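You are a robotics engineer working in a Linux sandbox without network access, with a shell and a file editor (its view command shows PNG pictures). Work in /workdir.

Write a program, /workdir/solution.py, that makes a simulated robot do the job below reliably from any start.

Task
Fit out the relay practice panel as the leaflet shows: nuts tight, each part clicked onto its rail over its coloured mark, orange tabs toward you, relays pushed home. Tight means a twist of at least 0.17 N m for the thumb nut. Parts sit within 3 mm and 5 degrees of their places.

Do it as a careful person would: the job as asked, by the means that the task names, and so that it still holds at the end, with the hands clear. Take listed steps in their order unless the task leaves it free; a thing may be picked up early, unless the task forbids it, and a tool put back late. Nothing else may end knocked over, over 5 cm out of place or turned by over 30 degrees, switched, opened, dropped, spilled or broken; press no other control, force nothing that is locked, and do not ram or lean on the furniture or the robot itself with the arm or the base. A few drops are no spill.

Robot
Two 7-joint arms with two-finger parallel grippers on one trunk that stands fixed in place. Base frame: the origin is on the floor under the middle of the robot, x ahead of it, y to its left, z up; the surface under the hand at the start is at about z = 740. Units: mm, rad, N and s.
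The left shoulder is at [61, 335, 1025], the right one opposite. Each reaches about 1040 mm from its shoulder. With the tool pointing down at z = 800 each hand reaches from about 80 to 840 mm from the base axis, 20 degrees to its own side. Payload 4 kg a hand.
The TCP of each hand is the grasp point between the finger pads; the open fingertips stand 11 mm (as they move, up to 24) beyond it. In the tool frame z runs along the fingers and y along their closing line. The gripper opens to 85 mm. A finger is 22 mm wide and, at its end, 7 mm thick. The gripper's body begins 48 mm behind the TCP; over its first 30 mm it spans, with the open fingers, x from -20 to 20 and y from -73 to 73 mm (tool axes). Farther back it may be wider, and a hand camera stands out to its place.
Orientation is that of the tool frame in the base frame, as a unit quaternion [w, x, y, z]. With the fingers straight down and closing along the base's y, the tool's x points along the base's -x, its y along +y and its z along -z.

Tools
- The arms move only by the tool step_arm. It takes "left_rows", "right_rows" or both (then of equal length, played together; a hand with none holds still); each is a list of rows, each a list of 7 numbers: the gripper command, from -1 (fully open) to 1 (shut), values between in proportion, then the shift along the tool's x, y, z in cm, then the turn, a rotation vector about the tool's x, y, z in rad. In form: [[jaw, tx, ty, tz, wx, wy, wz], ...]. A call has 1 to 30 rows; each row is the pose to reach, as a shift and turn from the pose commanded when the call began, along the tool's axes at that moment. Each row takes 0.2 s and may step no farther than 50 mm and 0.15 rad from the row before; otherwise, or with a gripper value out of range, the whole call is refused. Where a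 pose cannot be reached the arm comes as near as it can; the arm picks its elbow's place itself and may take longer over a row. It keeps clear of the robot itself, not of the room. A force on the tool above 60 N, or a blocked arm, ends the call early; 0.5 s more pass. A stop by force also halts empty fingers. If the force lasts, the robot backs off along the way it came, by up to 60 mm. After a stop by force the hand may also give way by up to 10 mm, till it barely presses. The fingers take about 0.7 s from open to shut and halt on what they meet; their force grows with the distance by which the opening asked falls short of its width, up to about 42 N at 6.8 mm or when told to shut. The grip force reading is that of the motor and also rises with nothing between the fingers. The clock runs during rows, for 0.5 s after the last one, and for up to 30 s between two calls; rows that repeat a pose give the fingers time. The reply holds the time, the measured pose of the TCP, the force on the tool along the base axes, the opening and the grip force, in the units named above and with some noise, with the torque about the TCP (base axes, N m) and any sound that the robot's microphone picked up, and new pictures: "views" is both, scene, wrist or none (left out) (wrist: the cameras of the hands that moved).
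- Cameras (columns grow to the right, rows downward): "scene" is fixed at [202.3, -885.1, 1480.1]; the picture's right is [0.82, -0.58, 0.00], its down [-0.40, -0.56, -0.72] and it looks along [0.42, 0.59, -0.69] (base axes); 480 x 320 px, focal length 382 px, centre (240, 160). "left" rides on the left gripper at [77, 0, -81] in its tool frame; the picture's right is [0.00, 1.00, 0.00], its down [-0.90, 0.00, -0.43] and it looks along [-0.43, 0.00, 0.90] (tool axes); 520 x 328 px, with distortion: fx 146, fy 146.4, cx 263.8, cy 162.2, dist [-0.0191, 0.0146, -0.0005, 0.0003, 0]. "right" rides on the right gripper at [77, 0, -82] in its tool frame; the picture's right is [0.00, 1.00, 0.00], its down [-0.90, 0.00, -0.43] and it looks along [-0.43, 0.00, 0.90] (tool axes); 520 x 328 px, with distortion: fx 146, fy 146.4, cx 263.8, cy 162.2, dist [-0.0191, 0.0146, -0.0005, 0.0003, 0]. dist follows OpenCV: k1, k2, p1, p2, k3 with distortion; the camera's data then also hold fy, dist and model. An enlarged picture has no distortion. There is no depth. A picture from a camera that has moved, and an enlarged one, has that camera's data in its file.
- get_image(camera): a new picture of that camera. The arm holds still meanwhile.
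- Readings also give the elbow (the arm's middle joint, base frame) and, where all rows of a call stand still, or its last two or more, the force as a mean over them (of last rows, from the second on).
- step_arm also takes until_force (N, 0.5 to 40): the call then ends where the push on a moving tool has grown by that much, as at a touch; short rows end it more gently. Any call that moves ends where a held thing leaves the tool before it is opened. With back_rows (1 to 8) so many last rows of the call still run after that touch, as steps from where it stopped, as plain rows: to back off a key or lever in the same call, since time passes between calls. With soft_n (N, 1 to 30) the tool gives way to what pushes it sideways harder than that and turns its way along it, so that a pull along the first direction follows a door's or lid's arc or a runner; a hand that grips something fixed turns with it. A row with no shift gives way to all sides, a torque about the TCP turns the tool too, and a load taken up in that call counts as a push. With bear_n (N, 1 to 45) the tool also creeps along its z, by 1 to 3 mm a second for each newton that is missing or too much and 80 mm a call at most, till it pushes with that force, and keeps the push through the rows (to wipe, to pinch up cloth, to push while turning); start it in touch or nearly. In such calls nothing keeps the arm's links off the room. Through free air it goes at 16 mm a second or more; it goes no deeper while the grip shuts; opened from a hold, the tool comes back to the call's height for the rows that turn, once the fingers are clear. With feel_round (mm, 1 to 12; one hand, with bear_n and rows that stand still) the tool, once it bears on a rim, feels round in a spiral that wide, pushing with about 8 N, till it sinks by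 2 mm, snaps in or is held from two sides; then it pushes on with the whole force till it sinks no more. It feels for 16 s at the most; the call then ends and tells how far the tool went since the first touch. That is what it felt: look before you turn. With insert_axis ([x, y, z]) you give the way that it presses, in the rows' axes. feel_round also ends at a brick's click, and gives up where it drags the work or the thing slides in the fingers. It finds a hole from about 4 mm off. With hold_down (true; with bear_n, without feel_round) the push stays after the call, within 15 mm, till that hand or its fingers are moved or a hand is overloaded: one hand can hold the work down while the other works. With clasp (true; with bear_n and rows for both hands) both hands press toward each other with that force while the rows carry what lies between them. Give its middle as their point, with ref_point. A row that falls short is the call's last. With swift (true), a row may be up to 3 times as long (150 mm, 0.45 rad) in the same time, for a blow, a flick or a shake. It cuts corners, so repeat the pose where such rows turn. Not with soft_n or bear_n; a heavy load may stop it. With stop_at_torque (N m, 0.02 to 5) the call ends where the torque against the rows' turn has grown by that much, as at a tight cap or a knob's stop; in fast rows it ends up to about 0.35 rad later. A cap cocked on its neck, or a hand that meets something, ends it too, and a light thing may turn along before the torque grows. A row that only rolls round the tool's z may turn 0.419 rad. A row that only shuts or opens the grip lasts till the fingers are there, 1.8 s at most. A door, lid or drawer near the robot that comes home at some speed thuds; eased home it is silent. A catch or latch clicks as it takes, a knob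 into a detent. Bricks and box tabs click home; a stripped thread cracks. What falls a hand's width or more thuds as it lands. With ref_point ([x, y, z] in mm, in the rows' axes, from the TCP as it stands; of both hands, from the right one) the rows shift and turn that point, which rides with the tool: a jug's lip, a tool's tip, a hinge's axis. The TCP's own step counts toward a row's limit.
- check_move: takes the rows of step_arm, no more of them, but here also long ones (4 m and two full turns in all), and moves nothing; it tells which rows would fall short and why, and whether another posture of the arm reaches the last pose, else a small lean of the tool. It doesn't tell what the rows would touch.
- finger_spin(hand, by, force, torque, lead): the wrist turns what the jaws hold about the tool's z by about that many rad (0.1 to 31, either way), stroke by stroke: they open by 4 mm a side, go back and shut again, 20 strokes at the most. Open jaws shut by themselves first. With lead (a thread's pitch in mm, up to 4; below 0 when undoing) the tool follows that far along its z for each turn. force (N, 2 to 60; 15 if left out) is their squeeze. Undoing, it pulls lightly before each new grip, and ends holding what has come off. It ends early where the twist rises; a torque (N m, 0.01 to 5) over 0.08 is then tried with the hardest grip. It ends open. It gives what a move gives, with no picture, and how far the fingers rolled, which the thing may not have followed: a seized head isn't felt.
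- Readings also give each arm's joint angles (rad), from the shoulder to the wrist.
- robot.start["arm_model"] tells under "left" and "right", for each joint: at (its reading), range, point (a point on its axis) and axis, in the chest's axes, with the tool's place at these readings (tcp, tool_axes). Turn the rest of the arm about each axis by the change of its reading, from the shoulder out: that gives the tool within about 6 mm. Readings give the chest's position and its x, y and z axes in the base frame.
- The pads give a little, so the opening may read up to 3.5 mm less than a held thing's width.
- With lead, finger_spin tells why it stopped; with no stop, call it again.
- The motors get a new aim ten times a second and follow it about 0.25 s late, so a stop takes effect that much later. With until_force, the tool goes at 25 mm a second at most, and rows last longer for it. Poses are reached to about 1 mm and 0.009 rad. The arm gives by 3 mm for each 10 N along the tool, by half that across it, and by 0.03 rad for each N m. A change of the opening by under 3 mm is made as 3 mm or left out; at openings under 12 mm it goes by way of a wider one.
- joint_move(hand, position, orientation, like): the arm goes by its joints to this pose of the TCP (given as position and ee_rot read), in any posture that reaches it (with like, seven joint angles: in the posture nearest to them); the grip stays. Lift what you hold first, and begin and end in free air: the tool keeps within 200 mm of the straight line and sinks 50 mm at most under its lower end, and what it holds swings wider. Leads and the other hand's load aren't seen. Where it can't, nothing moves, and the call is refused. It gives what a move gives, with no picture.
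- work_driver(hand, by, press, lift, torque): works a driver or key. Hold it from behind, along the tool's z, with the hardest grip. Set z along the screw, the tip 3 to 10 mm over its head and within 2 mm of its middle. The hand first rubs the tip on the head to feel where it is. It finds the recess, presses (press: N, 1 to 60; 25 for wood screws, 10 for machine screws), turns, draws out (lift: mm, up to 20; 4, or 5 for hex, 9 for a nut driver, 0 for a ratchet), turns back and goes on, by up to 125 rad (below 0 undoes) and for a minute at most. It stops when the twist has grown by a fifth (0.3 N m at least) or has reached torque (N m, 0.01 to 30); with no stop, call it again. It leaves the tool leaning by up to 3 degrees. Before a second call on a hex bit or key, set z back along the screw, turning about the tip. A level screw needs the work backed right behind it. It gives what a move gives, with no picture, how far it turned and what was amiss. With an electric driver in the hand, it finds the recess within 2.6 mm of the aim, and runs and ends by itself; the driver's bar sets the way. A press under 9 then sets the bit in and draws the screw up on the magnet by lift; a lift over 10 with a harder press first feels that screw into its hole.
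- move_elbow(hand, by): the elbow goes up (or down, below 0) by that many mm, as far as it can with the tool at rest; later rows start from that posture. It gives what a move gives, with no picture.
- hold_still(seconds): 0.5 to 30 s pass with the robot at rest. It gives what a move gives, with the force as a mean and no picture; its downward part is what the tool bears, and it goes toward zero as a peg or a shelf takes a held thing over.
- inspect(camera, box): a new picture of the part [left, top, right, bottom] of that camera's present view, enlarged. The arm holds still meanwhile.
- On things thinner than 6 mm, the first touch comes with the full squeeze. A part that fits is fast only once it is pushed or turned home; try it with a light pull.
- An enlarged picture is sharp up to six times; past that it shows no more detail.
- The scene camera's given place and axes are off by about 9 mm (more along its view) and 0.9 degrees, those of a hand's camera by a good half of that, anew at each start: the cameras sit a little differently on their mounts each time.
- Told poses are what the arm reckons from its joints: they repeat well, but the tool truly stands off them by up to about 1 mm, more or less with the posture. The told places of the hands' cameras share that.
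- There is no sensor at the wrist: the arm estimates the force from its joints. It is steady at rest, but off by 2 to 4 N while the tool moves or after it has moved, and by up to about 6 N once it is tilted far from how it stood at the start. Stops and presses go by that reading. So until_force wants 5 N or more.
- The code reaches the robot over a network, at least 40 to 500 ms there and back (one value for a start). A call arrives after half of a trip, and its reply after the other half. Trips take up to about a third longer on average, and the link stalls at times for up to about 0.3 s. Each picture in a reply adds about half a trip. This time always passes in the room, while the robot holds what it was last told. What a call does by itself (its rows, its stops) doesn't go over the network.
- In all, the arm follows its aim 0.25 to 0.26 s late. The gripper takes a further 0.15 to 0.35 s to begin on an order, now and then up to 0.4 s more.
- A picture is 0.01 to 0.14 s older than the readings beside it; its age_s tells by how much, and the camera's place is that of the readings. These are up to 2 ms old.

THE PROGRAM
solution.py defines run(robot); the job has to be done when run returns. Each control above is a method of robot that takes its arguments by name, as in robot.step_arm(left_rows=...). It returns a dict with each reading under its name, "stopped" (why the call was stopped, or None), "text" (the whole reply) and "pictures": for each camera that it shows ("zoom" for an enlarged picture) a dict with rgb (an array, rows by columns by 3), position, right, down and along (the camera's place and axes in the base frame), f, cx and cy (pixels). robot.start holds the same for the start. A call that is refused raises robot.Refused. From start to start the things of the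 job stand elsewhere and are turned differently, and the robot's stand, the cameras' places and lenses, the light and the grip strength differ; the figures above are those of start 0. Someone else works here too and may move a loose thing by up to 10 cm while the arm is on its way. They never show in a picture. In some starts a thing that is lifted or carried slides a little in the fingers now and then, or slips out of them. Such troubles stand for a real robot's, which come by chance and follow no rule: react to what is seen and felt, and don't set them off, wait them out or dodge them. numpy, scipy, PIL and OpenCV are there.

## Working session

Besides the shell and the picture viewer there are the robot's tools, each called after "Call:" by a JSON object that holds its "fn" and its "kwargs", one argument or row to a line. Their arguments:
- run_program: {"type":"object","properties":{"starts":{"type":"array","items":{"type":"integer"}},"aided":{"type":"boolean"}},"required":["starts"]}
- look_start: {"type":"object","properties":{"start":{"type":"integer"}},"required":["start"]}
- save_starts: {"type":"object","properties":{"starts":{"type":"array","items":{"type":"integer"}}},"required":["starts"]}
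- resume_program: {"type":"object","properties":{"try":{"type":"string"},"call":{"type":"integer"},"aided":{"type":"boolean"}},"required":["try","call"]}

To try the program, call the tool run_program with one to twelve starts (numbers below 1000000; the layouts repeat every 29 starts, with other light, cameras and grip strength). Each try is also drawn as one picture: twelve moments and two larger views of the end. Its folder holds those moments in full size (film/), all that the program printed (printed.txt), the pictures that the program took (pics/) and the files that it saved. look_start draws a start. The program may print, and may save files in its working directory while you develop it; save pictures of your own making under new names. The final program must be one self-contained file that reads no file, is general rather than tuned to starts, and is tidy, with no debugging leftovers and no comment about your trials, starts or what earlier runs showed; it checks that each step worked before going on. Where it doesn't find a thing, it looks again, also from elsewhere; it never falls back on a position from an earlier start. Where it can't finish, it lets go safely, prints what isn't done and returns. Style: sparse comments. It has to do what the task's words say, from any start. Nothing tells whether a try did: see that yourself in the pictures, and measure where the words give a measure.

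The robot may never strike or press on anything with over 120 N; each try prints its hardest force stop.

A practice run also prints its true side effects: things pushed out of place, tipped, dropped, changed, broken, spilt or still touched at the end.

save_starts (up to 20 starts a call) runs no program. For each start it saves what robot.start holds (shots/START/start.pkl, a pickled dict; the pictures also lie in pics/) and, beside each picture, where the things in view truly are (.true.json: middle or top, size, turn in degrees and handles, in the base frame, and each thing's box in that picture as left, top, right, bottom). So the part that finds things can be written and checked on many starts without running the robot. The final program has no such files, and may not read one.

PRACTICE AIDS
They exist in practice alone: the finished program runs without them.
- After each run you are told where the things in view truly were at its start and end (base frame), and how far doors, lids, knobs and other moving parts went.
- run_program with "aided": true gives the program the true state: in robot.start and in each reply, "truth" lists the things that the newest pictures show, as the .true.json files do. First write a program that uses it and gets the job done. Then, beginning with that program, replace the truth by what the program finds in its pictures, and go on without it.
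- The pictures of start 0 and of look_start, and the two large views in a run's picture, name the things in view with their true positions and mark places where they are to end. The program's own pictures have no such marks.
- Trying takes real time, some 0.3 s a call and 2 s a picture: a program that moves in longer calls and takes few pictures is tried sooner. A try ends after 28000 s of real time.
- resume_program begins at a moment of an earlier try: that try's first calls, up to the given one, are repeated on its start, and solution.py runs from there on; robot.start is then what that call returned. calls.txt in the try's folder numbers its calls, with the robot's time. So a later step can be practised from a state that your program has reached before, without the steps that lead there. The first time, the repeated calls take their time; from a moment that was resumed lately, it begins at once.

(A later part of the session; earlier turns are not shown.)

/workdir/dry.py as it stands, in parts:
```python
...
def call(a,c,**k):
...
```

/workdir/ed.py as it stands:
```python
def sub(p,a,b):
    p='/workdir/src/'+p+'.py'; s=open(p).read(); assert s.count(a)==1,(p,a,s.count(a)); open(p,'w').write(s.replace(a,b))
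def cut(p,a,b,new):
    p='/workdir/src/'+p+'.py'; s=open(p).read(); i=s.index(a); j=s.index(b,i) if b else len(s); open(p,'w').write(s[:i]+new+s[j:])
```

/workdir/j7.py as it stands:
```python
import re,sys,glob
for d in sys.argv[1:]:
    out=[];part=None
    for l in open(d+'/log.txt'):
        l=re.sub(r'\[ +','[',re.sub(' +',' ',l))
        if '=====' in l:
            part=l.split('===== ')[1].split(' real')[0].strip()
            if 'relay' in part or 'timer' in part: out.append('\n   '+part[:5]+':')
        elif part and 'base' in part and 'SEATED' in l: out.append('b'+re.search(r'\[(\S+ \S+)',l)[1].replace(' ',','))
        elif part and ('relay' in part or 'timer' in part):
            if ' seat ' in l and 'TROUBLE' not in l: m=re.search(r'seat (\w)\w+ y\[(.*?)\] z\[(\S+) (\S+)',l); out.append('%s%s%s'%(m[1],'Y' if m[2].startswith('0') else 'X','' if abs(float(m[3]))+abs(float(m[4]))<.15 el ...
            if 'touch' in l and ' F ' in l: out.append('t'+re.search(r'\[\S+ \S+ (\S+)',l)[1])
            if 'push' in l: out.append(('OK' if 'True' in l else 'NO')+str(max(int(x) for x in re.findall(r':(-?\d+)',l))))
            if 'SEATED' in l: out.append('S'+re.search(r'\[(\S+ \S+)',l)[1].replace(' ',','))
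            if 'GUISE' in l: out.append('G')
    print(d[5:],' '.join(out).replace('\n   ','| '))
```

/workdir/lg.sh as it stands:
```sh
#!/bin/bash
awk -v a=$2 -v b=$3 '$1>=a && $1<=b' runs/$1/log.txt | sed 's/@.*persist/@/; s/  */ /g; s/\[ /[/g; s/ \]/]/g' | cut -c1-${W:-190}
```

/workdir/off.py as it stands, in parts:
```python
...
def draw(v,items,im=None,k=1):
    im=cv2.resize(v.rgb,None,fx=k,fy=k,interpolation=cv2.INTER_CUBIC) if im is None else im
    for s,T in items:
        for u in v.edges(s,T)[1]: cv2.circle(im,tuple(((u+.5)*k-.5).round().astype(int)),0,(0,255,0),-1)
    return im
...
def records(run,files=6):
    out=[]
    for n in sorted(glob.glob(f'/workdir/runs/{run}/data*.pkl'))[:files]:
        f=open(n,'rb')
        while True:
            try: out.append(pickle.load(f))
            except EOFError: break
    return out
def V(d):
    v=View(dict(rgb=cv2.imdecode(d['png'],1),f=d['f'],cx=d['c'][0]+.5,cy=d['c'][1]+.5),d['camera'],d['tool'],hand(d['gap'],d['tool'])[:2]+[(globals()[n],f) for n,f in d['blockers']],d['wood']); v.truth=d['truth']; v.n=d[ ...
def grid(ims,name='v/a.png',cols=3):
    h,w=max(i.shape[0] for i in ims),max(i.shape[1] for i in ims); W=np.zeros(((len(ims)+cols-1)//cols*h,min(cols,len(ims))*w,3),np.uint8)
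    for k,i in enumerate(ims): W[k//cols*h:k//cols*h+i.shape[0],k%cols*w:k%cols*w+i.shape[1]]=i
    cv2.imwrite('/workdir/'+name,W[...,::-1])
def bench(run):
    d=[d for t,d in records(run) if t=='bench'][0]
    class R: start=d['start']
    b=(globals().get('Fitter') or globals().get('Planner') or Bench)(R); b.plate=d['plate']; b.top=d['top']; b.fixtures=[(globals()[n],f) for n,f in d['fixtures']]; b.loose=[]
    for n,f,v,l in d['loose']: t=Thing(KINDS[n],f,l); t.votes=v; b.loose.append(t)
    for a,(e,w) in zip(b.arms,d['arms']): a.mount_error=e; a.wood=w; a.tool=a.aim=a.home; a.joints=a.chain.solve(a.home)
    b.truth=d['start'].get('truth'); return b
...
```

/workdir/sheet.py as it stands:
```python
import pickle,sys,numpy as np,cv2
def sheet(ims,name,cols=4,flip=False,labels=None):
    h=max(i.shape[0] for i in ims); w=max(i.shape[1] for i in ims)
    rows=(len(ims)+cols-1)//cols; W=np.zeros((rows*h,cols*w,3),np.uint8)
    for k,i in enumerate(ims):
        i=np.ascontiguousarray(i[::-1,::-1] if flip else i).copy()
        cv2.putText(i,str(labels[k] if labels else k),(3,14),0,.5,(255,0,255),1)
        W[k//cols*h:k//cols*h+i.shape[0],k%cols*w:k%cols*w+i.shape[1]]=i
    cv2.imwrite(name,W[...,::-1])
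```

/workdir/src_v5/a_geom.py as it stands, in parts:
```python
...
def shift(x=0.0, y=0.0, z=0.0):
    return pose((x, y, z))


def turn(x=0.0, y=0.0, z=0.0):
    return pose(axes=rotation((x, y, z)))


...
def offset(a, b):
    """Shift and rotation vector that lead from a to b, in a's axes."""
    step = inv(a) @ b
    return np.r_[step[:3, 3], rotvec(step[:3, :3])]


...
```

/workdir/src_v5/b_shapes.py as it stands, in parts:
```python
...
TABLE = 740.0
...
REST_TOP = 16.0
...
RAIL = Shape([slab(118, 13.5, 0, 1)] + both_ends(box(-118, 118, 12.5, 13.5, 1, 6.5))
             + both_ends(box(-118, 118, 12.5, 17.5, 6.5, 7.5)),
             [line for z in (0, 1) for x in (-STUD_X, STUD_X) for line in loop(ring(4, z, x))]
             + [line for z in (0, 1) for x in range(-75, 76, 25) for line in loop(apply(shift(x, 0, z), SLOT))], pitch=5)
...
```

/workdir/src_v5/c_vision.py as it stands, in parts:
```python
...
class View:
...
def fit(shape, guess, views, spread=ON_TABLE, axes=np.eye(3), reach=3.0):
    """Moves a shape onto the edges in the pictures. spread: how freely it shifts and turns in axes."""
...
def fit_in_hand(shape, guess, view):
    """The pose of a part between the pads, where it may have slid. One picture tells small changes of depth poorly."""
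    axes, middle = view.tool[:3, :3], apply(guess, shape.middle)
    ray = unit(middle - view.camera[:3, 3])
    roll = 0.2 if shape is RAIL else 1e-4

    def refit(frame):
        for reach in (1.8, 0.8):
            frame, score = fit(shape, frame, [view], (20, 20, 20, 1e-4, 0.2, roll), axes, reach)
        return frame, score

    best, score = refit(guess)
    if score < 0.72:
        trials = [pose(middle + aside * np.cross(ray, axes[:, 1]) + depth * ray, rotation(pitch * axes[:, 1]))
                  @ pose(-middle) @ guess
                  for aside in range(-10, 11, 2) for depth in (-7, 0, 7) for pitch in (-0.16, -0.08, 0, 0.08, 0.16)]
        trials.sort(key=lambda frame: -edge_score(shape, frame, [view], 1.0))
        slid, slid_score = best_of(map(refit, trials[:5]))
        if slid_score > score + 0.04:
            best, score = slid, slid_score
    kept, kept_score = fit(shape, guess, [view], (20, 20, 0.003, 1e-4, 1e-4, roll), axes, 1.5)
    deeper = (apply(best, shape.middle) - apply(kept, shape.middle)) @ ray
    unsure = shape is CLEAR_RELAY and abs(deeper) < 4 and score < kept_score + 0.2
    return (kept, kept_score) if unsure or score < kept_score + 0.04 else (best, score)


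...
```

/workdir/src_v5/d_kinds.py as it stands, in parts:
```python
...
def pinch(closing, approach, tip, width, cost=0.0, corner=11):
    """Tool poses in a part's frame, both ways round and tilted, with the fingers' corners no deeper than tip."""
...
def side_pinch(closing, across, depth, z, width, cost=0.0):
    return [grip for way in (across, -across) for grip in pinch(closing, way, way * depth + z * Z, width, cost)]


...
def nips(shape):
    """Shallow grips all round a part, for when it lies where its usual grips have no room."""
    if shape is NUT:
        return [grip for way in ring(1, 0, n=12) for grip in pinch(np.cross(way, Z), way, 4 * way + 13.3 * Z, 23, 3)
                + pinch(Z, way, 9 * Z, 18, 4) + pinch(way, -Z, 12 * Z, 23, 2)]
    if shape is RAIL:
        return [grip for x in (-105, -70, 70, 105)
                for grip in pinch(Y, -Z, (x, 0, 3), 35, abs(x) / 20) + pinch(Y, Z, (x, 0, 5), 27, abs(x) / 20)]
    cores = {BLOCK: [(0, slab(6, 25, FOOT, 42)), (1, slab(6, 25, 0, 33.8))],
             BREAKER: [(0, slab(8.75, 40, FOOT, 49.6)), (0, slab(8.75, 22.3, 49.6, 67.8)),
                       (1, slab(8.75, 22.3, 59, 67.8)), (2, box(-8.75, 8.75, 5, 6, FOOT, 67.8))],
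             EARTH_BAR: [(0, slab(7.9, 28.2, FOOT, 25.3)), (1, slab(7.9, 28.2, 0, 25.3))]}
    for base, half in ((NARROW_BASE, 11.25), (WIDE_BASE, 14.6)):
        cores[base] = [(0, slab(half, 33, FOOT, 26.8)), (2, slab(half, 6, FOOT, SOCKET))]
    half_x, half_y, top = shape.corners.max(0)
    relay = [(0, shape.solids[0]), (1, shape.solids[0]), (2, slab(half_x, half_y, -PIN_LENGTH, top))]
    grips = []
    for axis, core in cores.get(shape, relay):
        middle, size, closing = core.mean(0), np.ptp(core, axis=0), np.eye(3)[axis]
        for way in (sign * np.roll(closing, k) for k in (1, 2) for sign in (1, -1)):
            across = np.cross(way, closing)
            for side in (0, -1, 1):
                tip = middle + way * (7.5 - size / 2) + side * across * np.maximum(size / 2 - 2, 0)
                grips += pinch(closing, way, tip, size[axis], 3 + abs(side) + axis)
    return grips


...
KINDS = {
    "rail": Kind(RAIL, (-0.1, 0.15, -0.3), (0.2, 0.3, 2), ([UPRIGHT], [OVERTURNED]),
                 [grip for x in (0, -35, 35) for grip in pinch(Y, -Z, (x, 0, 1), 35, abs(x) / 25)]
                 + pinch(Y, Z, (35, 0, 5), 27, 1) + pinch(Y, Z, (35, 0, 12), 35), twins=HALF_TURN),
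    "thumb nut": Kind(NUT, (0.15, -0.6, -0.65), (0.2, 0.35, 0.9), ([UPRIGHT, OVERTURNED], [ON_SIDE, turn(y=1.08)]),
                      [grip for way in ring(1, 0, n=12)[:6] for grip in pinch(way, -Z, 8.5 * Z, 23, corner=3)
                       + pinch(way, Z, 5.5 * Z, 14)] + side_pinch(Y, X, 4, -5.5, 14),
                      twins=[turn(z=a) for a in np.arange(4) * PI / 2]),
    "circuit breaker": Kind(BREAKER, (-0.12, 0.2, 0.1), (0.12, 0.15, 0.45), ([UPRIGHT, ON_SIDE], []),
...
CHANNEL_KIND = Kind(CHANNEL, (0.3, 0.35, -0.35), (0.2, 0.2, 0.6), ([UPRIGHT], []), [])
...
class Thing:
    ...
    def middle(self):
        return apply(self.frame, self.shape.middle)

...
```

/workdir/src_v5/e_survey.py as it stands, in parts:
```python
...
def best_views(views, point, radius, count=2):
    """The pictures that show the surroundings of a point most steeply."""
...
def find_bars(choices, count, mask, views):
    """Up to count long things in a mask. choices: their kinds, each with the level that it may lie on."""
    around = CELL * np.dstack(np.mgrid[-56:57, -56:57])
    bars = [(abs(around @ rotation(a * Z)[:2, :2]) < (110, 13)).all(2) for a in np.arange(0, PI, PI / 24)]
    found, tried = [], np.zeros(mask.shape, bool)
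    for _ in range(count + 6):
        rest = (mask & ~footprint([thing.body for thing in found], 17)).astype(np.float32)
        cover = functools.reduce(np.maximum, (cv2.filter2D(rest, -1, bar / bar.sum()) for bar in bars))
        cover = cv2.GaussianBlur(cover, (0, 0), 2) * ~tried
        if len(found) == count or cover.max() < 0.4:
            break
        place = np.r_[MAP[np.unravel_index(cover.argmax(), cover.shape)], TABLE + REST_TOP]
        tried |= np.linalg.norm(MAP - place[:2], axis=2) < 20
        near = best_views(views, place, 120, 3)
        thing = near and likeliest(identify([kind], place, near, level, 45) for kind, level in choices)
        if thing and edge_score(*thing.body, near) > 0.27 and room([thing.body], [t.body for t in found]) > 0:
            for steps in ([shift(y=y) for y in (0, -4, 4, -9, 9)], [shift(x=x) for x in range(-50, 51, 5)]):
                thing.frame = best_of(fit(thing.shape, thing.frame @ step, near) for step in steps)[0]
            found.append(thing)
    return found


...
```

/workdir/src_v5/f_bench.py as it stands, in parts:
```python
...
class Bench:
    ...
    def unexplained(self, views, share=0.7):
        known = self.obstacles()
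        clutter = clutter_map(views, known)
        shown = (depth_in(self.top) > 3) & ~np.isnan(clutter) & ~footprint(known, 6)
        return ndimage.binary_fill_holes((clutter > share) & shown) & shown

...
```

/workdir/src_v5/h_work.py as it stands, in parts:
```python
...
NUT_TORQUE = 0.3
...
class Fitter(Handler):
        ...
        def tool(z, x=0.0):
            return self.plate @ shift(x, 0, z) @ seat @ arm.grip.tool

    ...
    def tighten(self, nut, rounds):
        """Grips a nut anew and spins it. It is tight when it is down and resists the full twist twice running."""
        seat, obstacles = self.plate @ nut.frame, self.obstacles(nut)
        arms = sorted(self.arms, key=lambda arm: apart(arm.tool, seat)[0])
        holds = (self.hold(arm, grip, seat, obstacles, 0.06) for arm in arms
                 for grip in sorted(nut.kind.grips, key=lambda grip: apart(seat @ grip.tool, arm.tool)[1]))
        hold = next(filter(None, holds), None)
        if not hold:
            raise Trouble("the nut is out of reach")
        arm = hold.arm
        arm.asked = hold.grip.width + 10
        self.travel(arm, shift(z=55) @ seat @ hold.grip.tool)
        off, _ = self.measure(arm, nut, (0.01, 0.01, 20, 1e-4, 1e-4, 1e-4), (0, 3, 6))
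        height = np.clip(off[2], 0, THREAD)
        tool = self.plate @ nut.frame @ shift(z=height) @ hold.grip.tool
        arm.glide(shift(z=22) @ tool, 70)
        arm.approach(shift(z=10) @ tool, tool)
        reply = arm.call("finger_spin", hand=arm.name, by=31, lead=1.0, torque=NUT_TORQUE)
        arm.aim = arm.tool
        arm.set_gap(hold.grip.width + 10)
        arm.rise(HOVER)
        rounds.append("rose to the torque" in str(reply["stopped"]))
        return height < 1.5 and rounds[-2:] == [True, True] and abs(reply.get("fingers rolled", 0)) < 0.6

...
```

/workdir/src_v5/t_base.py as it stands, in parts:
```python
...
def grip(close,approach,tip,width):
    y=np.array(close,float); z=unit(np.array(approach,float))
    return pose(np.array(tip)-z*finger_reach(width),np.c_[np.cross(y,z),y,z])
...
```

```bash
cd /workdir && W=130 ./lg.sh 028_start56 430 545 | grep -v -E "identify|tumbled"; echo; W=130 ./lg.sh 028_start67 185 345 | grep -v -E "identify|tumbled"
```

```text
 430 1088 held [0.3 0.3 -0. -0. -0. 0.] 0.71
 430 1088 hand_over [508. 139. 930.] y[1 0 0] z[0. 0. -1.] w23 4.60
 433 1099 held [0. -0.1 -0. 0. -0. -0.] 0.77
 435 1105 held [-0. -0. -0. 0. -0. -0.] 0.78
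 440 1111 take [-0.4 0.4 0. -0.1 -0.1 0.5] gap 24.00 F [2.4 -2.4 1.8]
 443 1114 held [0.5 0.1 -2.8 0. 0.8 -0.] 0.80
 444 1114 hand_over [512.8 125.1 925.2] y[0 1 0] z[1. 0. 0.2] w14 7.60
 448 1125 held [0. 0.1 -0. 0. 0. -0.] 0.77
 450 1131 held [0. 0.1 -0. 0. -0. -0.] 0.80
 455 1137 TROUBLE the fingers did not shut on the part as they should @ advance hand_over take
 455 1137 take [-0.3 -0.2 0.1 -0. 0. -0.1] gap 0.00 F [-2.7 1.3 3.4]
 460 1144 hand_over [524.8 119.1 850.2] y[0 -1 0] z[1. 0. 0.2] w14 7.60
 463 1153 held [-0.1 0. 0. -0. -0. 0.] 0.75
 465 1156 held [-0.1 0. 0. -0. -0. 0.] 0.76
 470 1161 TROUBLE the fingers did not shut on the part as they should @ advance hand_over take
 470 1161 take [-0.6 0.1 -0.7 -0.1 0.3 -0.2] gap 0.00 F [-5.6 2.3 4.]
 475 1167 hand_over [523.4 119.1 849.7] y[0 1 0] z[-1. 0. 0.2] w14 7.60
 478 1177 held [0. -0. -0.2 0. -2. 0.] 0.74
 480 1180 held [0.1 -0. -0.2 0. -2. 0.] 0.76
 485 1186 TROUBLE the fingers did not shut on the part as they should @ advance hand_over take
 485 1186 take [-0.1 -0.3 0.2 0.4 -0. -0.] gap 0.00 F [-4.6 4. 2.7]
 490 1192 hand_over [523.5 119.1 924.7] y[0 -1 0] z[-1. -0. 0.2] w14 7.60
 493 1198 held [-0.1 0. 0. -0. -0. -0.] 0.79
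 495 1204 held [-0.1 0. 0. 0. -0. 0.] 0.80
 500 1210 TROUBLE the fingers did not shut on the part as they should @ advance hand_over take
 500 1210 take [-0.2 -0.7 0.1 0.3 0.1 -0.1] gap 0.00 F [-2.5 2. 2.8]
 505 1216 hand_over [524.7 119.1 925.2] y[0 1 0] z[1. 0. 0.2] w14 8.60
 508 1230 held [-0.2 0. 0.1 0. -1.8 0.] 0.71
 510 1235 held [-0.2 0. 0.1 0. -1.8 0.] 0.72
 515 1242 TROUBLE the fingers did not shut on the part as they should @ advance hand_over take
 515 1242 take [0.2 0.1 -0.4 -0.2 0.1 0.] gap 0.00 F [-3.3 1.6 2.6]
 520 1249 seat right y[1 0 0] z[0. 0. -1.] w23
 524 1260 held [0. -0.1 0. 0. -0. 0.] 0.71
 528 1264 held [0.1 -0. 0. 0. -0. 0.] 0.70
 531 1268 touch [0.1 0.1 6.5 0.2 -0. -0.1] F [0.4 -0.8 4.1]
 535 1271 SEATED [-0.3 -0.4 5.8 0. 0. 0.3] 0.51
 538 1272 SEATED [0. -0. 6.5 -0. -0. -0.] 0.65
 542 1336 spin 13.61 5 35.50 [1.6 -0.7 0.9] [0.09, 0.09, -0.07]

 188 256 SEATED [-0.2 -0.3 0. -0. -0. -0.] 0.63
 188 256 ===== rail real 329 cpu 55
 190 258 pick rail [395.7 320.8 759.7] left y[0 1 0] z[0. 0. -1.] w35 cost 0.80 room 11.00
 197 267 take [-0.1 0. -0.3 0.2 0.2 0.] gap 34.90 F [-1.3 1.8 0.8]
 200 271 held [0.2 0.3 -0.9 -0. -0.4 0.1] 0.66
 200 271 seat left y[0 1 0] z[-0. -0. -1.] w35
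 203 273 held [0. 0.1 0. -0. -0. -0.] 0.57
 207 277 held [-0. 0. -0. -0. 0. -0.] 0.58
 210 282 touch [-0.7 -0.2 7.8 -0.1 0.3 -0.] F [-2.2 0.1 0.4]
 213 284 held [0.2 -0. -1. 0. -4.3 -0.1] 0.59
 213 284 SHIFTED False
 214 286 seat left y[0 1 0] z[-0.1 -0. -1.] w35
 217 288 held [-0.2 -0. 0. 0. -0. 0.1] 0.58
 221 292 held [-0.4 0. -0. -0. 0. 0.] 0.58
 224 296 touch [-0.7 -0.5 8.3 -0.3 0.6 -0.] F [-2. 2. -0.8]
 227 298 held [-0.4 -0. -0.3 0. -4.1 0.] 0.56
 227 298 SHIFTED False
 228 301 hand_over [488. -71.7 930.3] y[0 1 0] z[0. 0. 1.] w35 6.80
 231 310 held [-0.1 -0.1 0. 0. -0. 0.1] 0.51
 233 314 held [-0.2 -0.2 0. 0. -0. 0.2] 0.48
 238 321 take [0.6 0.7 0.6 -0.2 -0.1 -0.1] gap 34.90 F [1.8 -1.3 1.9]
 241 324 held [-0.3 0.1 -0. 0. -0. 0.2] 0.56
 242 324 hand_over [488. -71.7 930.] y[0 1 0] z[0. 0. -1.] w35 3.80
 245 332 held [-0. 0. 0. 0. -0. -0.] 0.61
 247 339 held [-0.2 0. -0. 0. -0. -0.] 0.57
 252 346 take [-0.1 -0.2 -0.4 0. 0.1 -0.1] gap 34.90 F [-1.8 3.7 -0.1]
 255 349 held [-0.3 0. 0. -0. -0. 0.2] 0.45
 256 349 seat left y[0 1 0] z[-0. -0. -1.] w35
 260 358 held [0. 0.3 -0. -0. -0. -0.2] 0.59
 264 362 held [0.2 0.3 0. -0. -0. -0.1] 0.60
 267 367 touch [0.6 -0. 8.2 -0.1 0. 0.2] F [-0.2 1.2 -0.7]
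 270 369 held [-0.3 0.1 -0.2 0. -5. 0.] 0.61
 270 369 SHIFTED False
 271 371 seat left y[0 1 0] z[-0.1 -0. -1.] w35
 274 372 held [-0.1 -0.1 -0. -0. -0. 0.] 0.57
 278 377 held [-0.2 -0.1 0. -0. -0. -0.] 0.57
 281 382 touch [-0.4 0.4 8. 0.2 -0.2 -0.1] F [-1.4 1. 0.6]
 284 384 held [-0.2 -0.1 -1. -0. -4.8 0.1] 0.61
 284 384 SHIFTED False
 285 386 seat left y[0 1 0] z[-0.2 -0. -1.] w35
 288 392 held [0.2 0. -0. 0. -0. -0.] 0.53
 292 396 held [-0.1 0. -0. 0. -0. -0.1] 0.54
 295 401 touch [-1.2 -0.3 8. -0.2 0.5 0.1] F [-2.2 1.8 -0.9]
 298 403 held [0. 0.1 -1. -0. -3.7 0.] 0.55
 298 403 SHIFTED False
 299 405 hand_over [487.9 -71.7 930.4] y[0 1 0] z[0. 0. 1.] w35 6.80
 302 414 held [-0. -0.1 0. 0. -0. 0.] 0.45
 304 418 held [-0.3 -0.1 0. -0. -0. 0.1] 0.47
 309 425 take [-0.1 -0. 0.1 0.1 0. 0.2] gap 34.90 F [2.4 -0.1 2.4]
 312 429 held [-0.5 -0. 0. 0. -0. 0.4] 0.58
 313 429 set_aside
 317 445 touch [0.1 -0. -5.8 0. -0.1 -0.3] [2. 1.4 2.4]
 323 452 stock: missing []
 323 452 pick rail [446.1 -72.8 743.8] left y[0 1 0] z[0. 0. 1.] w27 cost 4.80 room 9.41
 332 471 take [-0.1 0.2 -0. -0.3 -0.5 -0.1] gap 27.30 F [-3.2 1.1 1.5]
 335 475 held [0. 0.3 -0. 0. -0. 0.1] 0.76
 335 475 hand_over [488. -64.3 930.] y[0 1 0] z[0. 0. -1.] w35 3.80
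 337 480 held [0.3 0. -0. 0. -0. -0.] 0.71
 339 487 held [0.5 0. -0. 0. -0. -0.] 0.70
 344 493 take [0.5 0.9 0.3 0.2 -0.2 0.4] gap 34.90 F [2.7 -0.3 2.4]
```

```bash
cd /workdir && export OMP_NUM_THREADS=1 && cat > k4.py <<'EOF'
from off import *
R=records('028_start67',2)
vs=[V(x) for x in [d for t,d in R if t=='stock'][0]['views']]
b=bench('028_start67'); rails=[t for t in b.loose if t.shape is RAIL]
ims=[]
for t in rails:
    near=best_views(vs,t.middle,120,3)
    print(t.middle,[ (x,round(fit(RAIL,t.frame@shift(x=x),near)[1],2),round(fit(RAIL,t.frame@shift(x=x),vs)[1],2)) for x in (-25,0,25)])
ims=[draw(v,[t.body for t in rails]) for v in near]
ims+=[draw(V(d['views'][0]),[(RAIL,d['frame'])]) for t,d in R if t=='held' and d['views'][0]['n'] in (200,203,207)]
grid(ims)
EOF
python3 k4.py
```

```text
[417.41 249.84 759.75] [(-25, np.float64(0.51), np.float64(0.52)), (0, np.float64(0.63), np.float64(0.64)), (25, np.float64(0.52), np.float64(0.54))]
[395.71 320.77 759.75] [(-25, np.float64(0.39), np.float64(0.43)), (0, np.float64(0.45), np.float64(0.49)), (25, np.float64(0.59), np.float64(0.58))]
```

View /workdir/v/a.png

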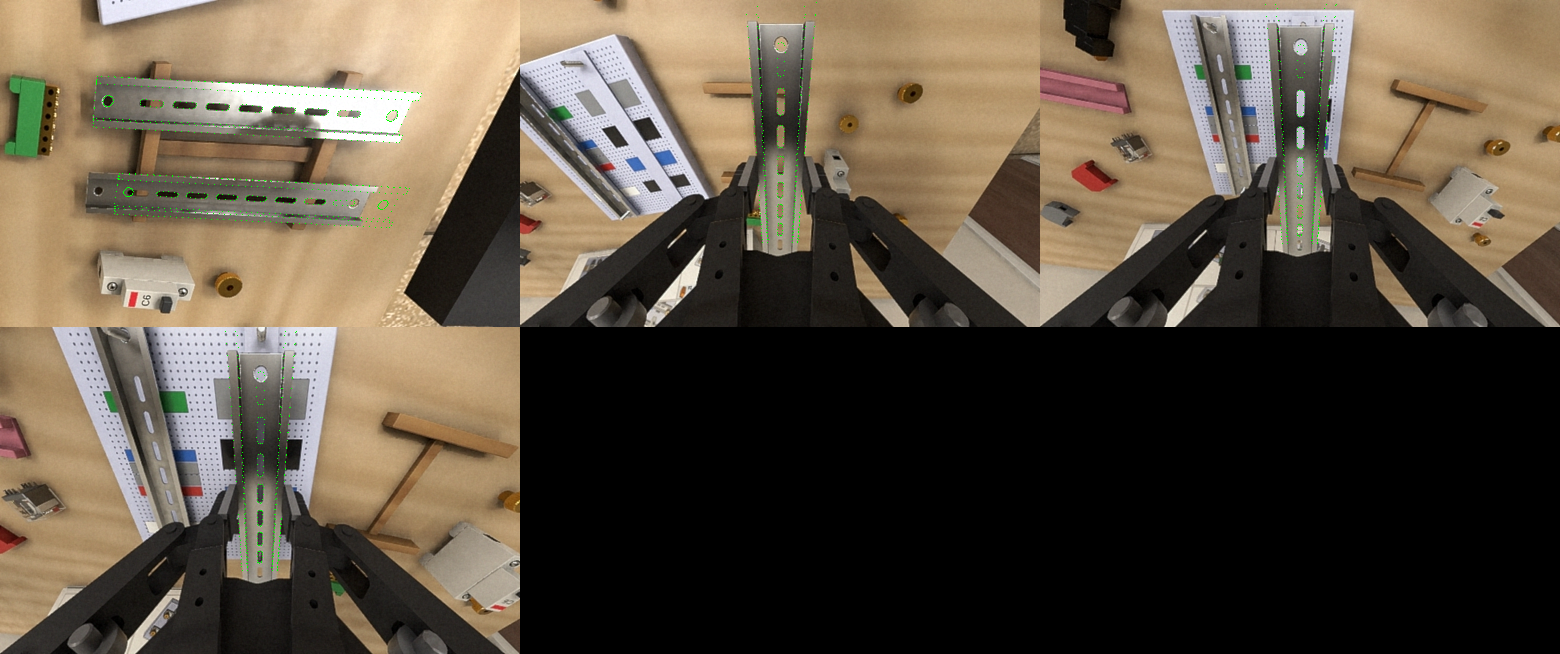

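```bash
cd /workdir && export OMP_NUM_THREADS=1 && cat > k5.py <<'EOF'
from off import *
import off
for run in sys.argv[1:]:
    R=records(run,1)
    vs=[V(x) for x in [d for t,d in R if t=='stock'][0]['views']]
    b=bench(run); b.fixtures=b.fixtures[:1]; old=[t.middle[:2] for t in b.loose if t.shape is RAIL]; b.loose=[]
    i0=off.identify
    def idf(k,p,v,*a):
        t=i0(k,p,v,*a)
        if len(sys.argv)==2: print('  ',p,len(v),t and (t.middle,t.likeness))
        return t
    off.identify=idf
    bars=find_bars([(CHANNEL_KIND, TABLE), (KINDS["rail"], TABLE + REST_TOP)], 3, b.unexplained(vs), vs)
    off.identify=i0
    print(run,*old,'|',*[t.middle[:2] for t in bars if t.shape is RAIL])
    for t,d in R:
        if t=='held' and d['shape']=='RAIL' and len(sys.argv)==2:
            v=V(d['views'][0]); print(v.n,np.array([fit(RAIL,d['frame']@shift(x=x),[v],(20,20,20,1e-4,.2,.2),v.tool[:3,:3],1.8)[1] for x in (-25,0,25)]),end=' ')
EOF
python3 k5.py 028_start67
```

```text
   [ 440. -238.  756.] 3 (array([ 445.8 , -239.49,  745.5 ]), np.float64(0.36622327981248304))
   [ 440. -238.  756.] 3 None
   [424. 290. 756.] 3 None
   [424. 290. 756.] 3 (array([417.4 , 249.84, 759.75]), np.float64(0.5689301217685058))
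   [406. 320. 756.] 1 None
   [406. 320. 756.] 1 (array([420.45, 322.12, 759.75]), np.float64(0.3055595990389562))
028_start67 [417.41 249.84] [395.71 320.77] | [417.41 249.84] [395.71 320.77]
```

```bash
cd /workdir && export OMP_NUM_THREADS=1 && grep -n "SLOT" src/b_shapes.py && python3 - <<'EOF'
from ed import *
sub('e_survey','''            for steps in ([shift(y=y) for y in (0, -4, 4, -9, 9)], [shift(x=x) for x in range(-50, 51, 5)]):
''','''            across = [shift(y=y) @ turn(z=a) for y in (0, -4, 4, -9, 9) for a in (0, -0.03, 0.03)]
            for steps in (across, [shift(x=x) for x in range(-50, 51, 5)]) * 2:
''')
EOF
sed -i 's/records(run,1)/records(run,1+(len(sys.argv)==2))/' k5.py; python3 k5.py 028_start67; echo; time python3 k5.py $(cd runs; ls -d 02[478]_*) 
```

```text
179:SLOT = [(x + 6.5 * np.sign(x), y, 0) for x, y, _ in apply(turn(z=PI / 10 + 0.01), ring(2.5, 0, n=10))]
183:             + [line for z in (0, 1) for x in range(-75, 76, 25) for line in loop(apply(shift(x, 0, z), SLOT))], pitch=5)
   [ 440. -238.  756.] 3 (array([ 445.8 , -239.49,  745.5 ]), np.float64(0.36622327981248304))
   [ 440. -238.  756.] 3 None
   [424. 290. 756.] 3 None
   [424. 290. 756.] 3 (array([417.4 , 249.84, 759.75]), np.float64(0.5689301217685058))
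   [406. 320. 756.] 1 None
   [406. 320. 756.] 1 (array([420.45, 322.12, 759.75]), np.float64(0.3055595990389562))
028_start67 [417.41 249.84] [395.71 320.77] | [417.41 249.84] [420.51 319.66]
174 [0.61 0.68 0.62] 177 [0.61 0.65 0.57] 181 [0.54 0.61 0.53] 200 [0.59 0.67 0.68] 203 [0.54 0.58 0.63] 207 [0.52 0.58 0.63] 213 [0.55 0.59 0.63] 217 [0.57 0.58 0.63] 221 [0.54 0.57 0.61] 227 [0.56 0.56 0.65] 231 [0.52 0.5  0.56] 233 [0.48 0.48 0.55] 241 [0.56 0.57 0.69] 245 [0.59 0.6  0.7 ] 247 [0.56 0.56 0.65] 255 [0.43 0.47 0.49] 260 [0.55 0.6  0.67] 264 [0.55 0.6  0.61] 270 [0.56 0.61 0.65] 274 [0.53 0.56 0.63] 278 [0.55 0.57 0.61] 284 [0.61 0.61 0.68] 288 [0.56 0.56 0.63] 292 [0.55 0.54 0.6 ] 298 [0.57 0.55 0.67] 302 [0.47 0.47 0.54] 304 [0.47 0.47 0.54] 312 [0.58 0.6  0.71] 335 [0.64 0.76 0.71] 337 [0.58 0.71 0.67] 339 [0.53 0.7  0.64] 347 [0.45 0.46 0.37] 353 [0.57 0.64 0.56] 357 [0.6  0.66 0.6 ] 
024_start29 [596.58  97.49] [599.8  167.36] | [596.58  97.5 ] [599.8  167.36]
024_start32 [503.47 271.89] [491.98 202.87] | [503.47 271.89] [491.98 202.87]
024_start33 [497.97 300.05] [495.66 370.23] | [497.97 300.05] [495.66 370.23]
024_start34 [493.46 246.5 ] [478.29 178.2 ] | [493.46 246.5 ] [478.29 178.2 ]
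024_start35 [635.53 158.84] [633.1   90.13] | [636.04 159.87] [633.1   90.13]
024_start36 [539.59 296.82] [531.7  366.47] | [539.59 296.82] [531.7  366.47]
024_start37 [444.89 178.99] [470.2  113.85] | [444.89 178.99] [470.2  113.85]
024_start38 [441.58 249.32] [419.4  320.37] | [416.52 250.43] [419.4  320.37]
024_start39 [551.01 341.21] [555.87 271.43] | [551.01 341.21] [555.87 271.43]
024_start49 [622.73 142.55] [626.85 212.4 ] | [622.73 142.55] [626.85 212.4 ]
027_start40 [555.59 274.25] [561.53 204.57] | [555.59 274.25] [561.53 204.57]
027_start42 [582.4  313.35] [578.08 243.65] | [582.4  313.35] [578.08 243.65]
027_start44 [587.78 315.32] [592.05 245.5 ] | [587.78 315.32] [592.05 245.5 ]
027_start48 [470.95 271.8 ] [473.86 341.76] | [470.95 271.8 ] [473.86 341.76]
027_start50 [460.13 204.01] [465.89 273.28] | [460.13 204.01] [465.89 273.28]
027_start51 [558.1  200.48] [544.75 131.85] | [558.1  200.48] [544.75 131.85]
027_start52 [558.9  107.41] [556.93 177.36] | [558.91 107.41] [556.93 177.36]
027_start53 [483.2  101.65] [482.38 171.61] | [483.2  101.65] [482.38 171.61]
027_start54 [476.79 259.71] [476.74 189.24] | [476.79 259.71] [476.74 189.24]
027_start55 [433.71 261.21] [433.23 331.29] | [433.71 261.21] [433.23 331.29]
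028_start30 [603.3  152.27] [611.12 221.76] | [603.3  152.27] [611.12 221.76]
028_start31 [523.99 290.57] [524.35 360.78] | [523.98 290.57] [524.35 360.78]
028_start41 [532.48 253.55] [520.22 322.39] | [532.48 253.55] [520.22 322.39]
028_start43 [470.46 210.48] [470.03 281.69] | [470.46 210.48] [470.04 281.69]
028_start45 [575.48 310.42] [575.45 240.59] | [575.48 310.42] [575.45 240.59]
028_start56 [522.54 150.5 ] [527.42 220.46] | [522.54 150.5 ] [527.42 220.46]
028_start57 [543.25 153.23] [544.4  223.83] | [543.25 153.23] [544.4  223.83]
028_start66 [443.07 179.68] [468.6  114.28] | [443.07 179.68] [468.6  114.28]
028_start67 [417.41 249.84] [395.71 320.77] | [417.41 249.84] [420.51 319.66]
028_start78 [626.38 213.85] [622.45 144.03] | [626.38 213.85] [622.45 144.03]
real	5m5.890s
user	5m1.257s
sys	0m3.001s
```

```bash
cd /workdir && export OMP_NUM_THREADS=1 && python3 - <<'EOF'
from ed import *
sub('c_vision','''    best, score = refit(guess)
    if score < 0.72:''','''    if shape is RAIL:
        guess = guess @ shift(x=max((0, -25, 25), key=lambda x: refit(guess @ shift(x=x))[1] - 0.04 * bool(x)))
    best, score = refit(guess)
    if score < 0.72:''')
sub('d_kinds','''                       + pinch(way, Z, 5.5 * Z, 14)] + side_pinch(Y, X, 4, -5.5, 14),
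''','''                       + pinch(way, Z, 5.5 * Z, 14, corner=6.5)]
                      + [grip for grip in side_pinch(Y, X, 4, -5.5, 14) if -0.3 < grip.tool[2, 2] < 0.1],
''')
EOF
cat > k6.py <<'EOF'
from off import *
for run in sys.argv[1:]:
    out=[]
    for t,d in records(run,2):
        if t=='held' and d['shape']=='RAIL':
            v=V(d['views'][0]); f,s=fit_in_hand(RAIL,d['guess'],v); out.append(round(offset(d['frame'],f)[0]))
    if any(out): print(run,out)
print('done')
EOF
python3 k6.py $(cd runs; ls -d 02[478]_*)
cat > solution.py <<'EOF'
import numpy as np
def run(robot):
    s=robot.start
    hand=min(('left','right'),key=lambda h:s[h+'_position'][2])
    p=np.array(s[hand+'_position'])
    def nut():
        r=robot.get_image(camera=hand)
        x=min((x for x in r['truth'] if 'nut' in x['name']),key=lambda x:np.linalg.norm(np.array(x['centre'])[:2]-p[:2]))
        pl=[x for x in r['truth'] if 'plate' in x['name']][0]
        return x['centre'][2],'nut-plate',(x['yaw']-pl['yaw'])%360,'plate',pl['yaw']
    print(hand,nut())
    for by,tq in ((31,0.1),(0.5,0.2),(0.5,0.24),(0.5,0.27),(31,0.1),(0.5,0.3),(0.5,0.3),(0.5,0.35)):
        r=robot.finger_spin(hand=hand,by=by,lead=1.0,torque=tq)
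        print(by,tq,str(r['stopped'])[-25:],r.get('fingers rolled'),r.get('strokes'),nut())
EOF
```

```text
024_start38 [0, 0, 0, -25, 0, 0, -25, -25, -25, -25, -24, -25, -25, -25, -25, -25, -25, -25, -25, -25, -25, -25, 0, 0, 0, 0, 0, 0, -25, -25, -25, -25, -26, -25, -25, -25, -25, 0, 0, 0, 0, -25, 0, 0, 0, 0, 0, 0, 0, -25, 0, -25, -25, -26, 0, 0, 0, -25, -25, -26, -25, -25, -26, -25, -25, -25, -24, -25]
028_start67 [0, 0, 0, 0, 25, 25, 25, 25, 0, 25, 25, 25, 25, 25, 25, 0, 25, 26, 25, 25, 0, 25, 25, 25, 25, 25, 25, 25, 0, 0, 0, 0, 0, 0]
done
```

Call:
{"fn": "resume_program", "kwargs": {
  "try": "028_start43",
  "call": 260,
  "aided": true
}}

```text
start 43: the program ran to its end; ended at 653 s after 17 calls; force stops 0; side effects: none; picture: runs/029_start43/film.png
truly, at the start (base frame, mm): perforated plate middle [471.0, -6.0, 760.0], turned -68.0 degrees; mounting rail middle [468.0, 212.0, 760.0], turned 0.0 degrees; mounting rail middle [468.0, 282.0, 760.0], turned 0.0 degrees; thumb nut middle [326.0, 405.0, 749.0], turned 101.0 degrees; thumb nut middle [531.0, 461.0, 749.0], turned 51.0 degrees; thumb nut middle [320.0, 204.0, 749.0], turned 174.0 degrees; thumb nut middle [377.0, 437.0, 749.0], turned -158.0 degrees; wide black relay base middle [360.0, -312.0, 754.0], turned -106.0 degrees; narrow black relay base middle [377.0, -480.0, 751.0], turned -174.0 degrees; grey relay base middle [296.0, -416.0, 754.0], turned 0.0 degrees; blue relay base middle [415.0, -219.0, 751.0], turned 13.0 degrees; circuit breaker middle [487.0, 361.0, 778.0], turned -101.0 degrees; earth bar middle [699.0, 300.0, 748.0], turned -137.0 degrees; grey terminal block middle [552.0, -340.0, 746.0], turned -173.0 degrees; blue terminal block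 middle [558.0, -412.0, 746.0], turned 83.0 degrees; red terminal block middle [648.0, -473.0, 746.0], turned 76.0 degrees
truly, at the end (base frame, mm): perforated plate middle [465.0, -4.0, 760.0], turned -69.0 degrees; mounting rail middle [508.0, 13.0, 767.0], turned -69.0 degrees; mounting rail middle [422.0, -22.0, 767.0], turned -68.0 degrees; thumb nut middle [326.0, 405.0, 749.0], turned 101.0 degrees; thumb nut middle [469.0, 114.0, 773.0], turned -50.0 degrees; thumb nut middle [320.0, 204.0, 749.0], turned 174.0 degrees; thumb nut middle [377.0, 437.0, 749.0], turned -158.0 degrees; wide black relay base middle [360.0, -312.0, 754.0], turned -106.0 degrees; narrow black relay base middle [377.0, -480.0, 751.0], turned -174.0 degrees; grey relay base middle [296.0, -416.0, 754.0], turned 0.0 degrees; blue relay base middle [415.0, -219.0, 751.0], turned 13.0 degrees; circuit breaker middle [487.0, 361.0, 778.0], turned -101.0 degrees; earth bar middle [699.0, 300.0, 748.0], turned -137.0 degrees; grey terminal block middle [552.0, -340.0, 746.0], turned -173.0 degrees; blue terminal block middle [558.0, -412.0, 746.0], turned 83.0 degrees; red terminal block middle [648.0, -473.0, 746.0], turned 76.0 degrees
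left (774.0, 'nut-plate', 120.0, 'plate', -67.0)
31 0.1 e to the torque asked for 6.336 4 (773.0, 'nut-plate', 101.0, 'plate', -67.0)
0.5 0.2 e to the torque asked for 0.017 2 (773.0, 'nut-plate', 98.0, 'plate', -67.0)
0.5 0.24 e to the torque asked for 0.035 2 (773.0, 'nut-plate', 89.0, 'plate', -67.0)
0.5 0.27 e to the torque asked for 0.175 2 (773.0, 'nut-plate', 76.0, 'plate', -67.0)
31 0.1 e to the torque asked for 0.0 2 (773.0, 'nut-plate', 74.0, 'plate', -67.0)
0.5 0.3 e to the torque asked for 0.279 2 (773.0, 'nut-plate', 48.0, 'plate', -67.0)
0.5 0.3 e to the torque asked for 0.017 2 (773.0, 'nut-plate', 31.0, 'plate', -67.0)
0.5 0.35 e to the torque asked for 0.035 2 (773.0, 'nut-plate', 19.0, 'plate', -69.0)
```

```bash
cd /workdir && export OMP_NUM_THREADS=1 && python3 - <<'EOF'
from ed import *
sub('h_work','''        reply = arm.call("finger_spin", hand=arm.name, by=31, lead=1.0, torque=NUT_TORQUE)
''','''        # A nut that is snug gets a short turn only, as the loose plate might turn along.
        snug = height < 1.5 and any(rounds[-2:])
        reply = arm.call("finger_spin", hand=arm.name, by=0.4 if snug else 31, lead=1.0, torque=NUT_TORQUE)
''')
sub('h_work','return height < 1.5 and rounds[-2:] == [True, True] and abs(reply.get("fingers rolled", 0)) < 0.6','return snug and rounds[-1]')
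sub('h_work','resists the full twist twice running.','has twice resisted the full twist.')
EOF
timeout 550 python3 dry.py runs/028_start56 runs/028_start78 runs/028_start67 runs/027_start51 runs/027_start42 runs/027_start44| cut -c1-260; python3 j7.py runs/02[78]_* | tail -40
```

```text
start56 39s 3197 rows ra:l1 ra:l2 thnu:l2 thnu:r2 thnu:l4 cibr:l0 eaba:l7 rebl:r3 grbl:r4 blbl:r4 nablba:r3 blba:r3 wiblba:r0 grba:r2 clre:r3 amre:r3 ti:r3 [slide 17/17 room 8]
start78 44s 3649 rows ra:l1 ra:r4 [slide 9/9 room 20] thnu:l4 thnu:l7 thnu:l2 cibr:l5 eaba:l3 rebl:r6 grbl:r4 grbl:r5 blbl:r5 nablba:l4 blba:r9 wiblba:r6 grba:r4 clre:r7 clre:r15 amre:r6 ti:r5 [slide 42/42 room 6]
start67 41s 3247 rows ra:l1 thnu:l2 cibr:l0 eaba:l3 rebl:r3 grbl:r4 grbl:r5 blbl:l4 nablba:l3 blba:l3 wiblba:l0 grba:r2 clre:l3 clre:r3 amre:r5 ti:r3 [slide 24/24 room 6]
start51 37s 3053 rows ra:r1 ra:l1 thnu:l2 thnu:l4 thnu:l3 cibr:l0 eaba:l3 rebl:r4 grbl:r5 blbl:r5 nablba:r0 blba:r5 wiblba:r0 grba:r2 clre:l3 clre:r3 amre:r4 ti:r3
start42 41s 3228 rows ra:l1 [slide 17/17 room 9] thnu:l2 thnu:l3 cibr:l0 eaba:l5 rebl:r6 grbl:r4 grbl:r5 blbl:r4 nablba:l3 blba:r0 wiblba:l0 grba:r2 clre:r3 clre:r10 amre:r3 ti:r3 [slide 20/20 room 15]
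start44 38s 3197 rows ra:l1 [slide 21/21 room 7] thnu:l2 cibr:l0 eaba:l3 rebl:r6 grbl:r5 grbl:r6 blbl:r4 nablba:r3 blba:r5 wiblba:r0 grba:r2 clre:r3 amre:r3 ti:r3 [slide 14/14 room 5]
027_start40 b0.1,-0.2 b0.,-0.1 b-0.,-0. b0.1,-0.1 | clear: rY t6.5 OK25 S-0.9,-0.4 | clear: lY t4.7 OK33 S0.6,-0.5 | amber: lYt t5.2 OK27 S1.7,-0.5 | timer: lY t5.8 OK29 S0.8,0.4
027_start42 b0.1,-0.1 b-0.,-0.1 b0.1,-0.1 b-0.,0. | clear: lY t6.4 OK32 S0.5,-0.3 | clear: lY t5.8 OK30 S0.1,-0.2 | amber: lY t6.5 OK36 S0.9,-0.4 | timer: lY t6. NO35 t4.2 OK30 S0.9,0.3
027_start44 b-0.3,-0.1 b-0.1,-0.1 b-0.1,-0.1 b-0.1,-0.1 | clear: lY t6.1 OK29 S-0.7,-0.8 | clear: lY t5.7 OK31 S0.8,-0.1 | amber: lY t5.3 OK33 S0.7,-0.9 | timer: lY t5.7 OK26 S-0.8,0.1
027_start48 b-0.2,-0.1 b-0.1,-0.2 b-0.1,-0. b-0.,-0.1 | clear: lY t6.7 OK29 S-0.6,-0.2 | clear: rY t6.2 OK22 S-0.6,-0.1 | amber: lY t6.3 OK32 S0.7,-0.4 | timer: lY t6.4 OK31 S0.9,0.1
027_start50 b0.,-0.2 b-0.,-0.1 b0.,-0.2 b-0.1,0.2 | clear: lY t5.8 OK28 S-0.4,0.1 | clear: lY t5.7 NO29 t5. OK17 S-0.9,0. | amber: rY t7.2 OK25 S1.3,-0.3 | timer: lY t4.7 OK19 S-0.9,0.7
027_start51 b0.1,-0.1 b-0.1,-0. b0.,-0.1 b0.,0. | clear: rY t5.8 OK29 S-0.5,-0.3 | clear: lY t7.1 OK26 S0.3,-0.3 | amber: lY t4.5 OK19 S0.8,1. | timer: lY t4.2 OK31 S-0.7,-0.4
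027_start52 b0.,-0.1 b0.,-0.2 b0.,-0.1 b-0.,-0. | clear: lY t5. OK24 S0.2,-0.4 | clear: lYt t5.4 OK23 S0.5,-0.1 | amber: rY t6.7 OK31 S0.6,-0.7 | timer: rY t5.9 OK33 S0.2,0.2
027_start53 b0.1,-0.2 b0.1,-0.1 b-0.,-0.1 b-0.1,-0.1 | clear: lY t5.3 OK34 S0.5,-0.3 | clear: lY t5.2 OK33 S-0.,0. | amber: lY t6.1 OK30 S1.3,0.7 | timer: lY t4.8 OK24 S-0.1,0.2
027_start54 b-0.1,-0.2 b-0.,-0.1 b-0.1,-0.2 b-0.1,0.1 | clear: lY t6.6 OK25 S-0.6,-0.4 | clear: lY t6.3 OK25 S0.,-0.2 | amber: lY t5.8 OK20 S0.6,-0.5 | timer: lY t6. OK33 S-0.6,-0.
027_start55 b0.1,-0. b-0.1,-0.1 b-0.,-0.1 b-0.,0. | clear: lY lY t4.3 NO35 t2.9 NO33 t5. OK26 S-1.5,0. | clear: lY t5.4 OK28 S-1.1,-0.1 | amber: lY t5.9 OK19 S0.5,-0.4 | timer: rY t5.1 OK31 S-1.1,0.3
028_start30 b0.1,0.1 b0.,-0.1 b-0.1,-0.1 b0.2,0.1 | clear: lY t6.3 OK32 S0.1,-0.1 | clear: lY t5.5 NO34 t4.2 OK23 S0.4,-0.1 | amber: lY t5.2 OK33 S1.2,-0.5 | timer: G G lY t5.5 OK29 S0.9,-0.3
028_start31 b0.,-0.1 b-0.1,-0.1 b0.,-0. b-0.,0. | clear: rY t4.7 OK29 S0.4,0.3 | clear: lY t6.4 OK35 S-0.7,0.1 | amber: lY t5.6 OK23 S0.2,-0.1 | timer: lY t6. OK31 S0.4,0.6
028_start41 b-0.1,-0.1 b0.1,-0.1 b-0.,-0.1 b-0.,-0.1 | clear: rY t5.5 OK30 S-0.8,-0.1 | clear: lY t5.4 OK20 S0.6,-0.4 | amber: rY t6.4 NO34 t4.6 NO37 t7.6 NO36 t6. OK38 S0.,-0.6 | timer: lY t5. OK25 S1.3,0.4
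028_start43 b-0.,-0. b-0.,-0.1 b-0.,-0.1 b0.,-0.1 | clear: lY t6.7 OK35 S-0.5,-0.1 | clear: lY t6.1 OK30 S-0.4,-0.4 | amber: lY t5.9 OK30 S0.4,-0.3 | timer: lY t5. OK31 S0.1,0.3
028_start45 b-0.1,-0.1 b-0.,-0.2 b-0.1,-0.1 b-0.,-0.1 | clear: lY t6.1 OK27 S-0.8,-0.3 | clear: lY t6.3 OK29 S-1.2,-0.1 | amber: lYt t5.8 OK24 S1.5,-0.1 | timer: lY t3.7 OK24 S-1.4,-0.5
028_start56 b0.1,-0.1 b0.,-0.2 b0.,-0.1 b-0.,-0.1 | clear: lY t5.5 NO50 lY t4.3 OK36 S-0.4,-0.2 | clear: lY t5.7 OK30 S-0.6,-0.2 | amber: lY t4.4 OK33 S0.1,-0.3 | timer: lY t5. OK29 S0.9,0.4
028_start57 b0.,0.1 b-0.1,-0.1 b-0.1,-0.2 b0.1,0. | clear: lY t5.3 OK24 S0.5,-0.1 | clear: lYt t6. OK29 S0.4,-0.3 | amber: rY t5.9 OK31 S0.2,-0.3 | timer: lY t7.3 OK22 S0.8,0.3
028_start66 b-0.,-0.3 b-0.,-0. b-0.2,-0.1 b-0.1,-0.2 | clear: lY t6.6 OK30 S-0.8,-0.9 | clear: lY t4.7 OK36 S-0.8,-0.1 | amber: lY t5.5 OK29 S0.1,-0.4 | timer: lY t5.9 OK29 S0.2,0.5
028_start67 b-0.2,-0.2 b0.,-0.1 b-0.1,-0.1 b0.,-0. | clear: lY t5.7 OK28 S-0.4,-0.4 | clear: rY t5.6 OK27 S-0.8,-0. | amber: lYt t7. NO33 t7.8 t6.7 NO50 lYt t6.8 NO35 t5.3 NO34 t7.7 OK34 S1.9,-0.7 | timer: lY lY t7.4 OK29 S0.8,0.4
028_start78 b0.,0.1 b-0.2,-0. b-0.1,0.1 b-0.1,-0.2 | clear: lXt t5.1 OK28 S-0.5,0.9 | clear: lYt t5.6 NO35 t3.2 OK20 S-0.7,0.4 | amber: lXt t4.5 OK32 S-0.6,0.1 | timer: rYt t5.4 OK34 S-0.4,0.8
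```

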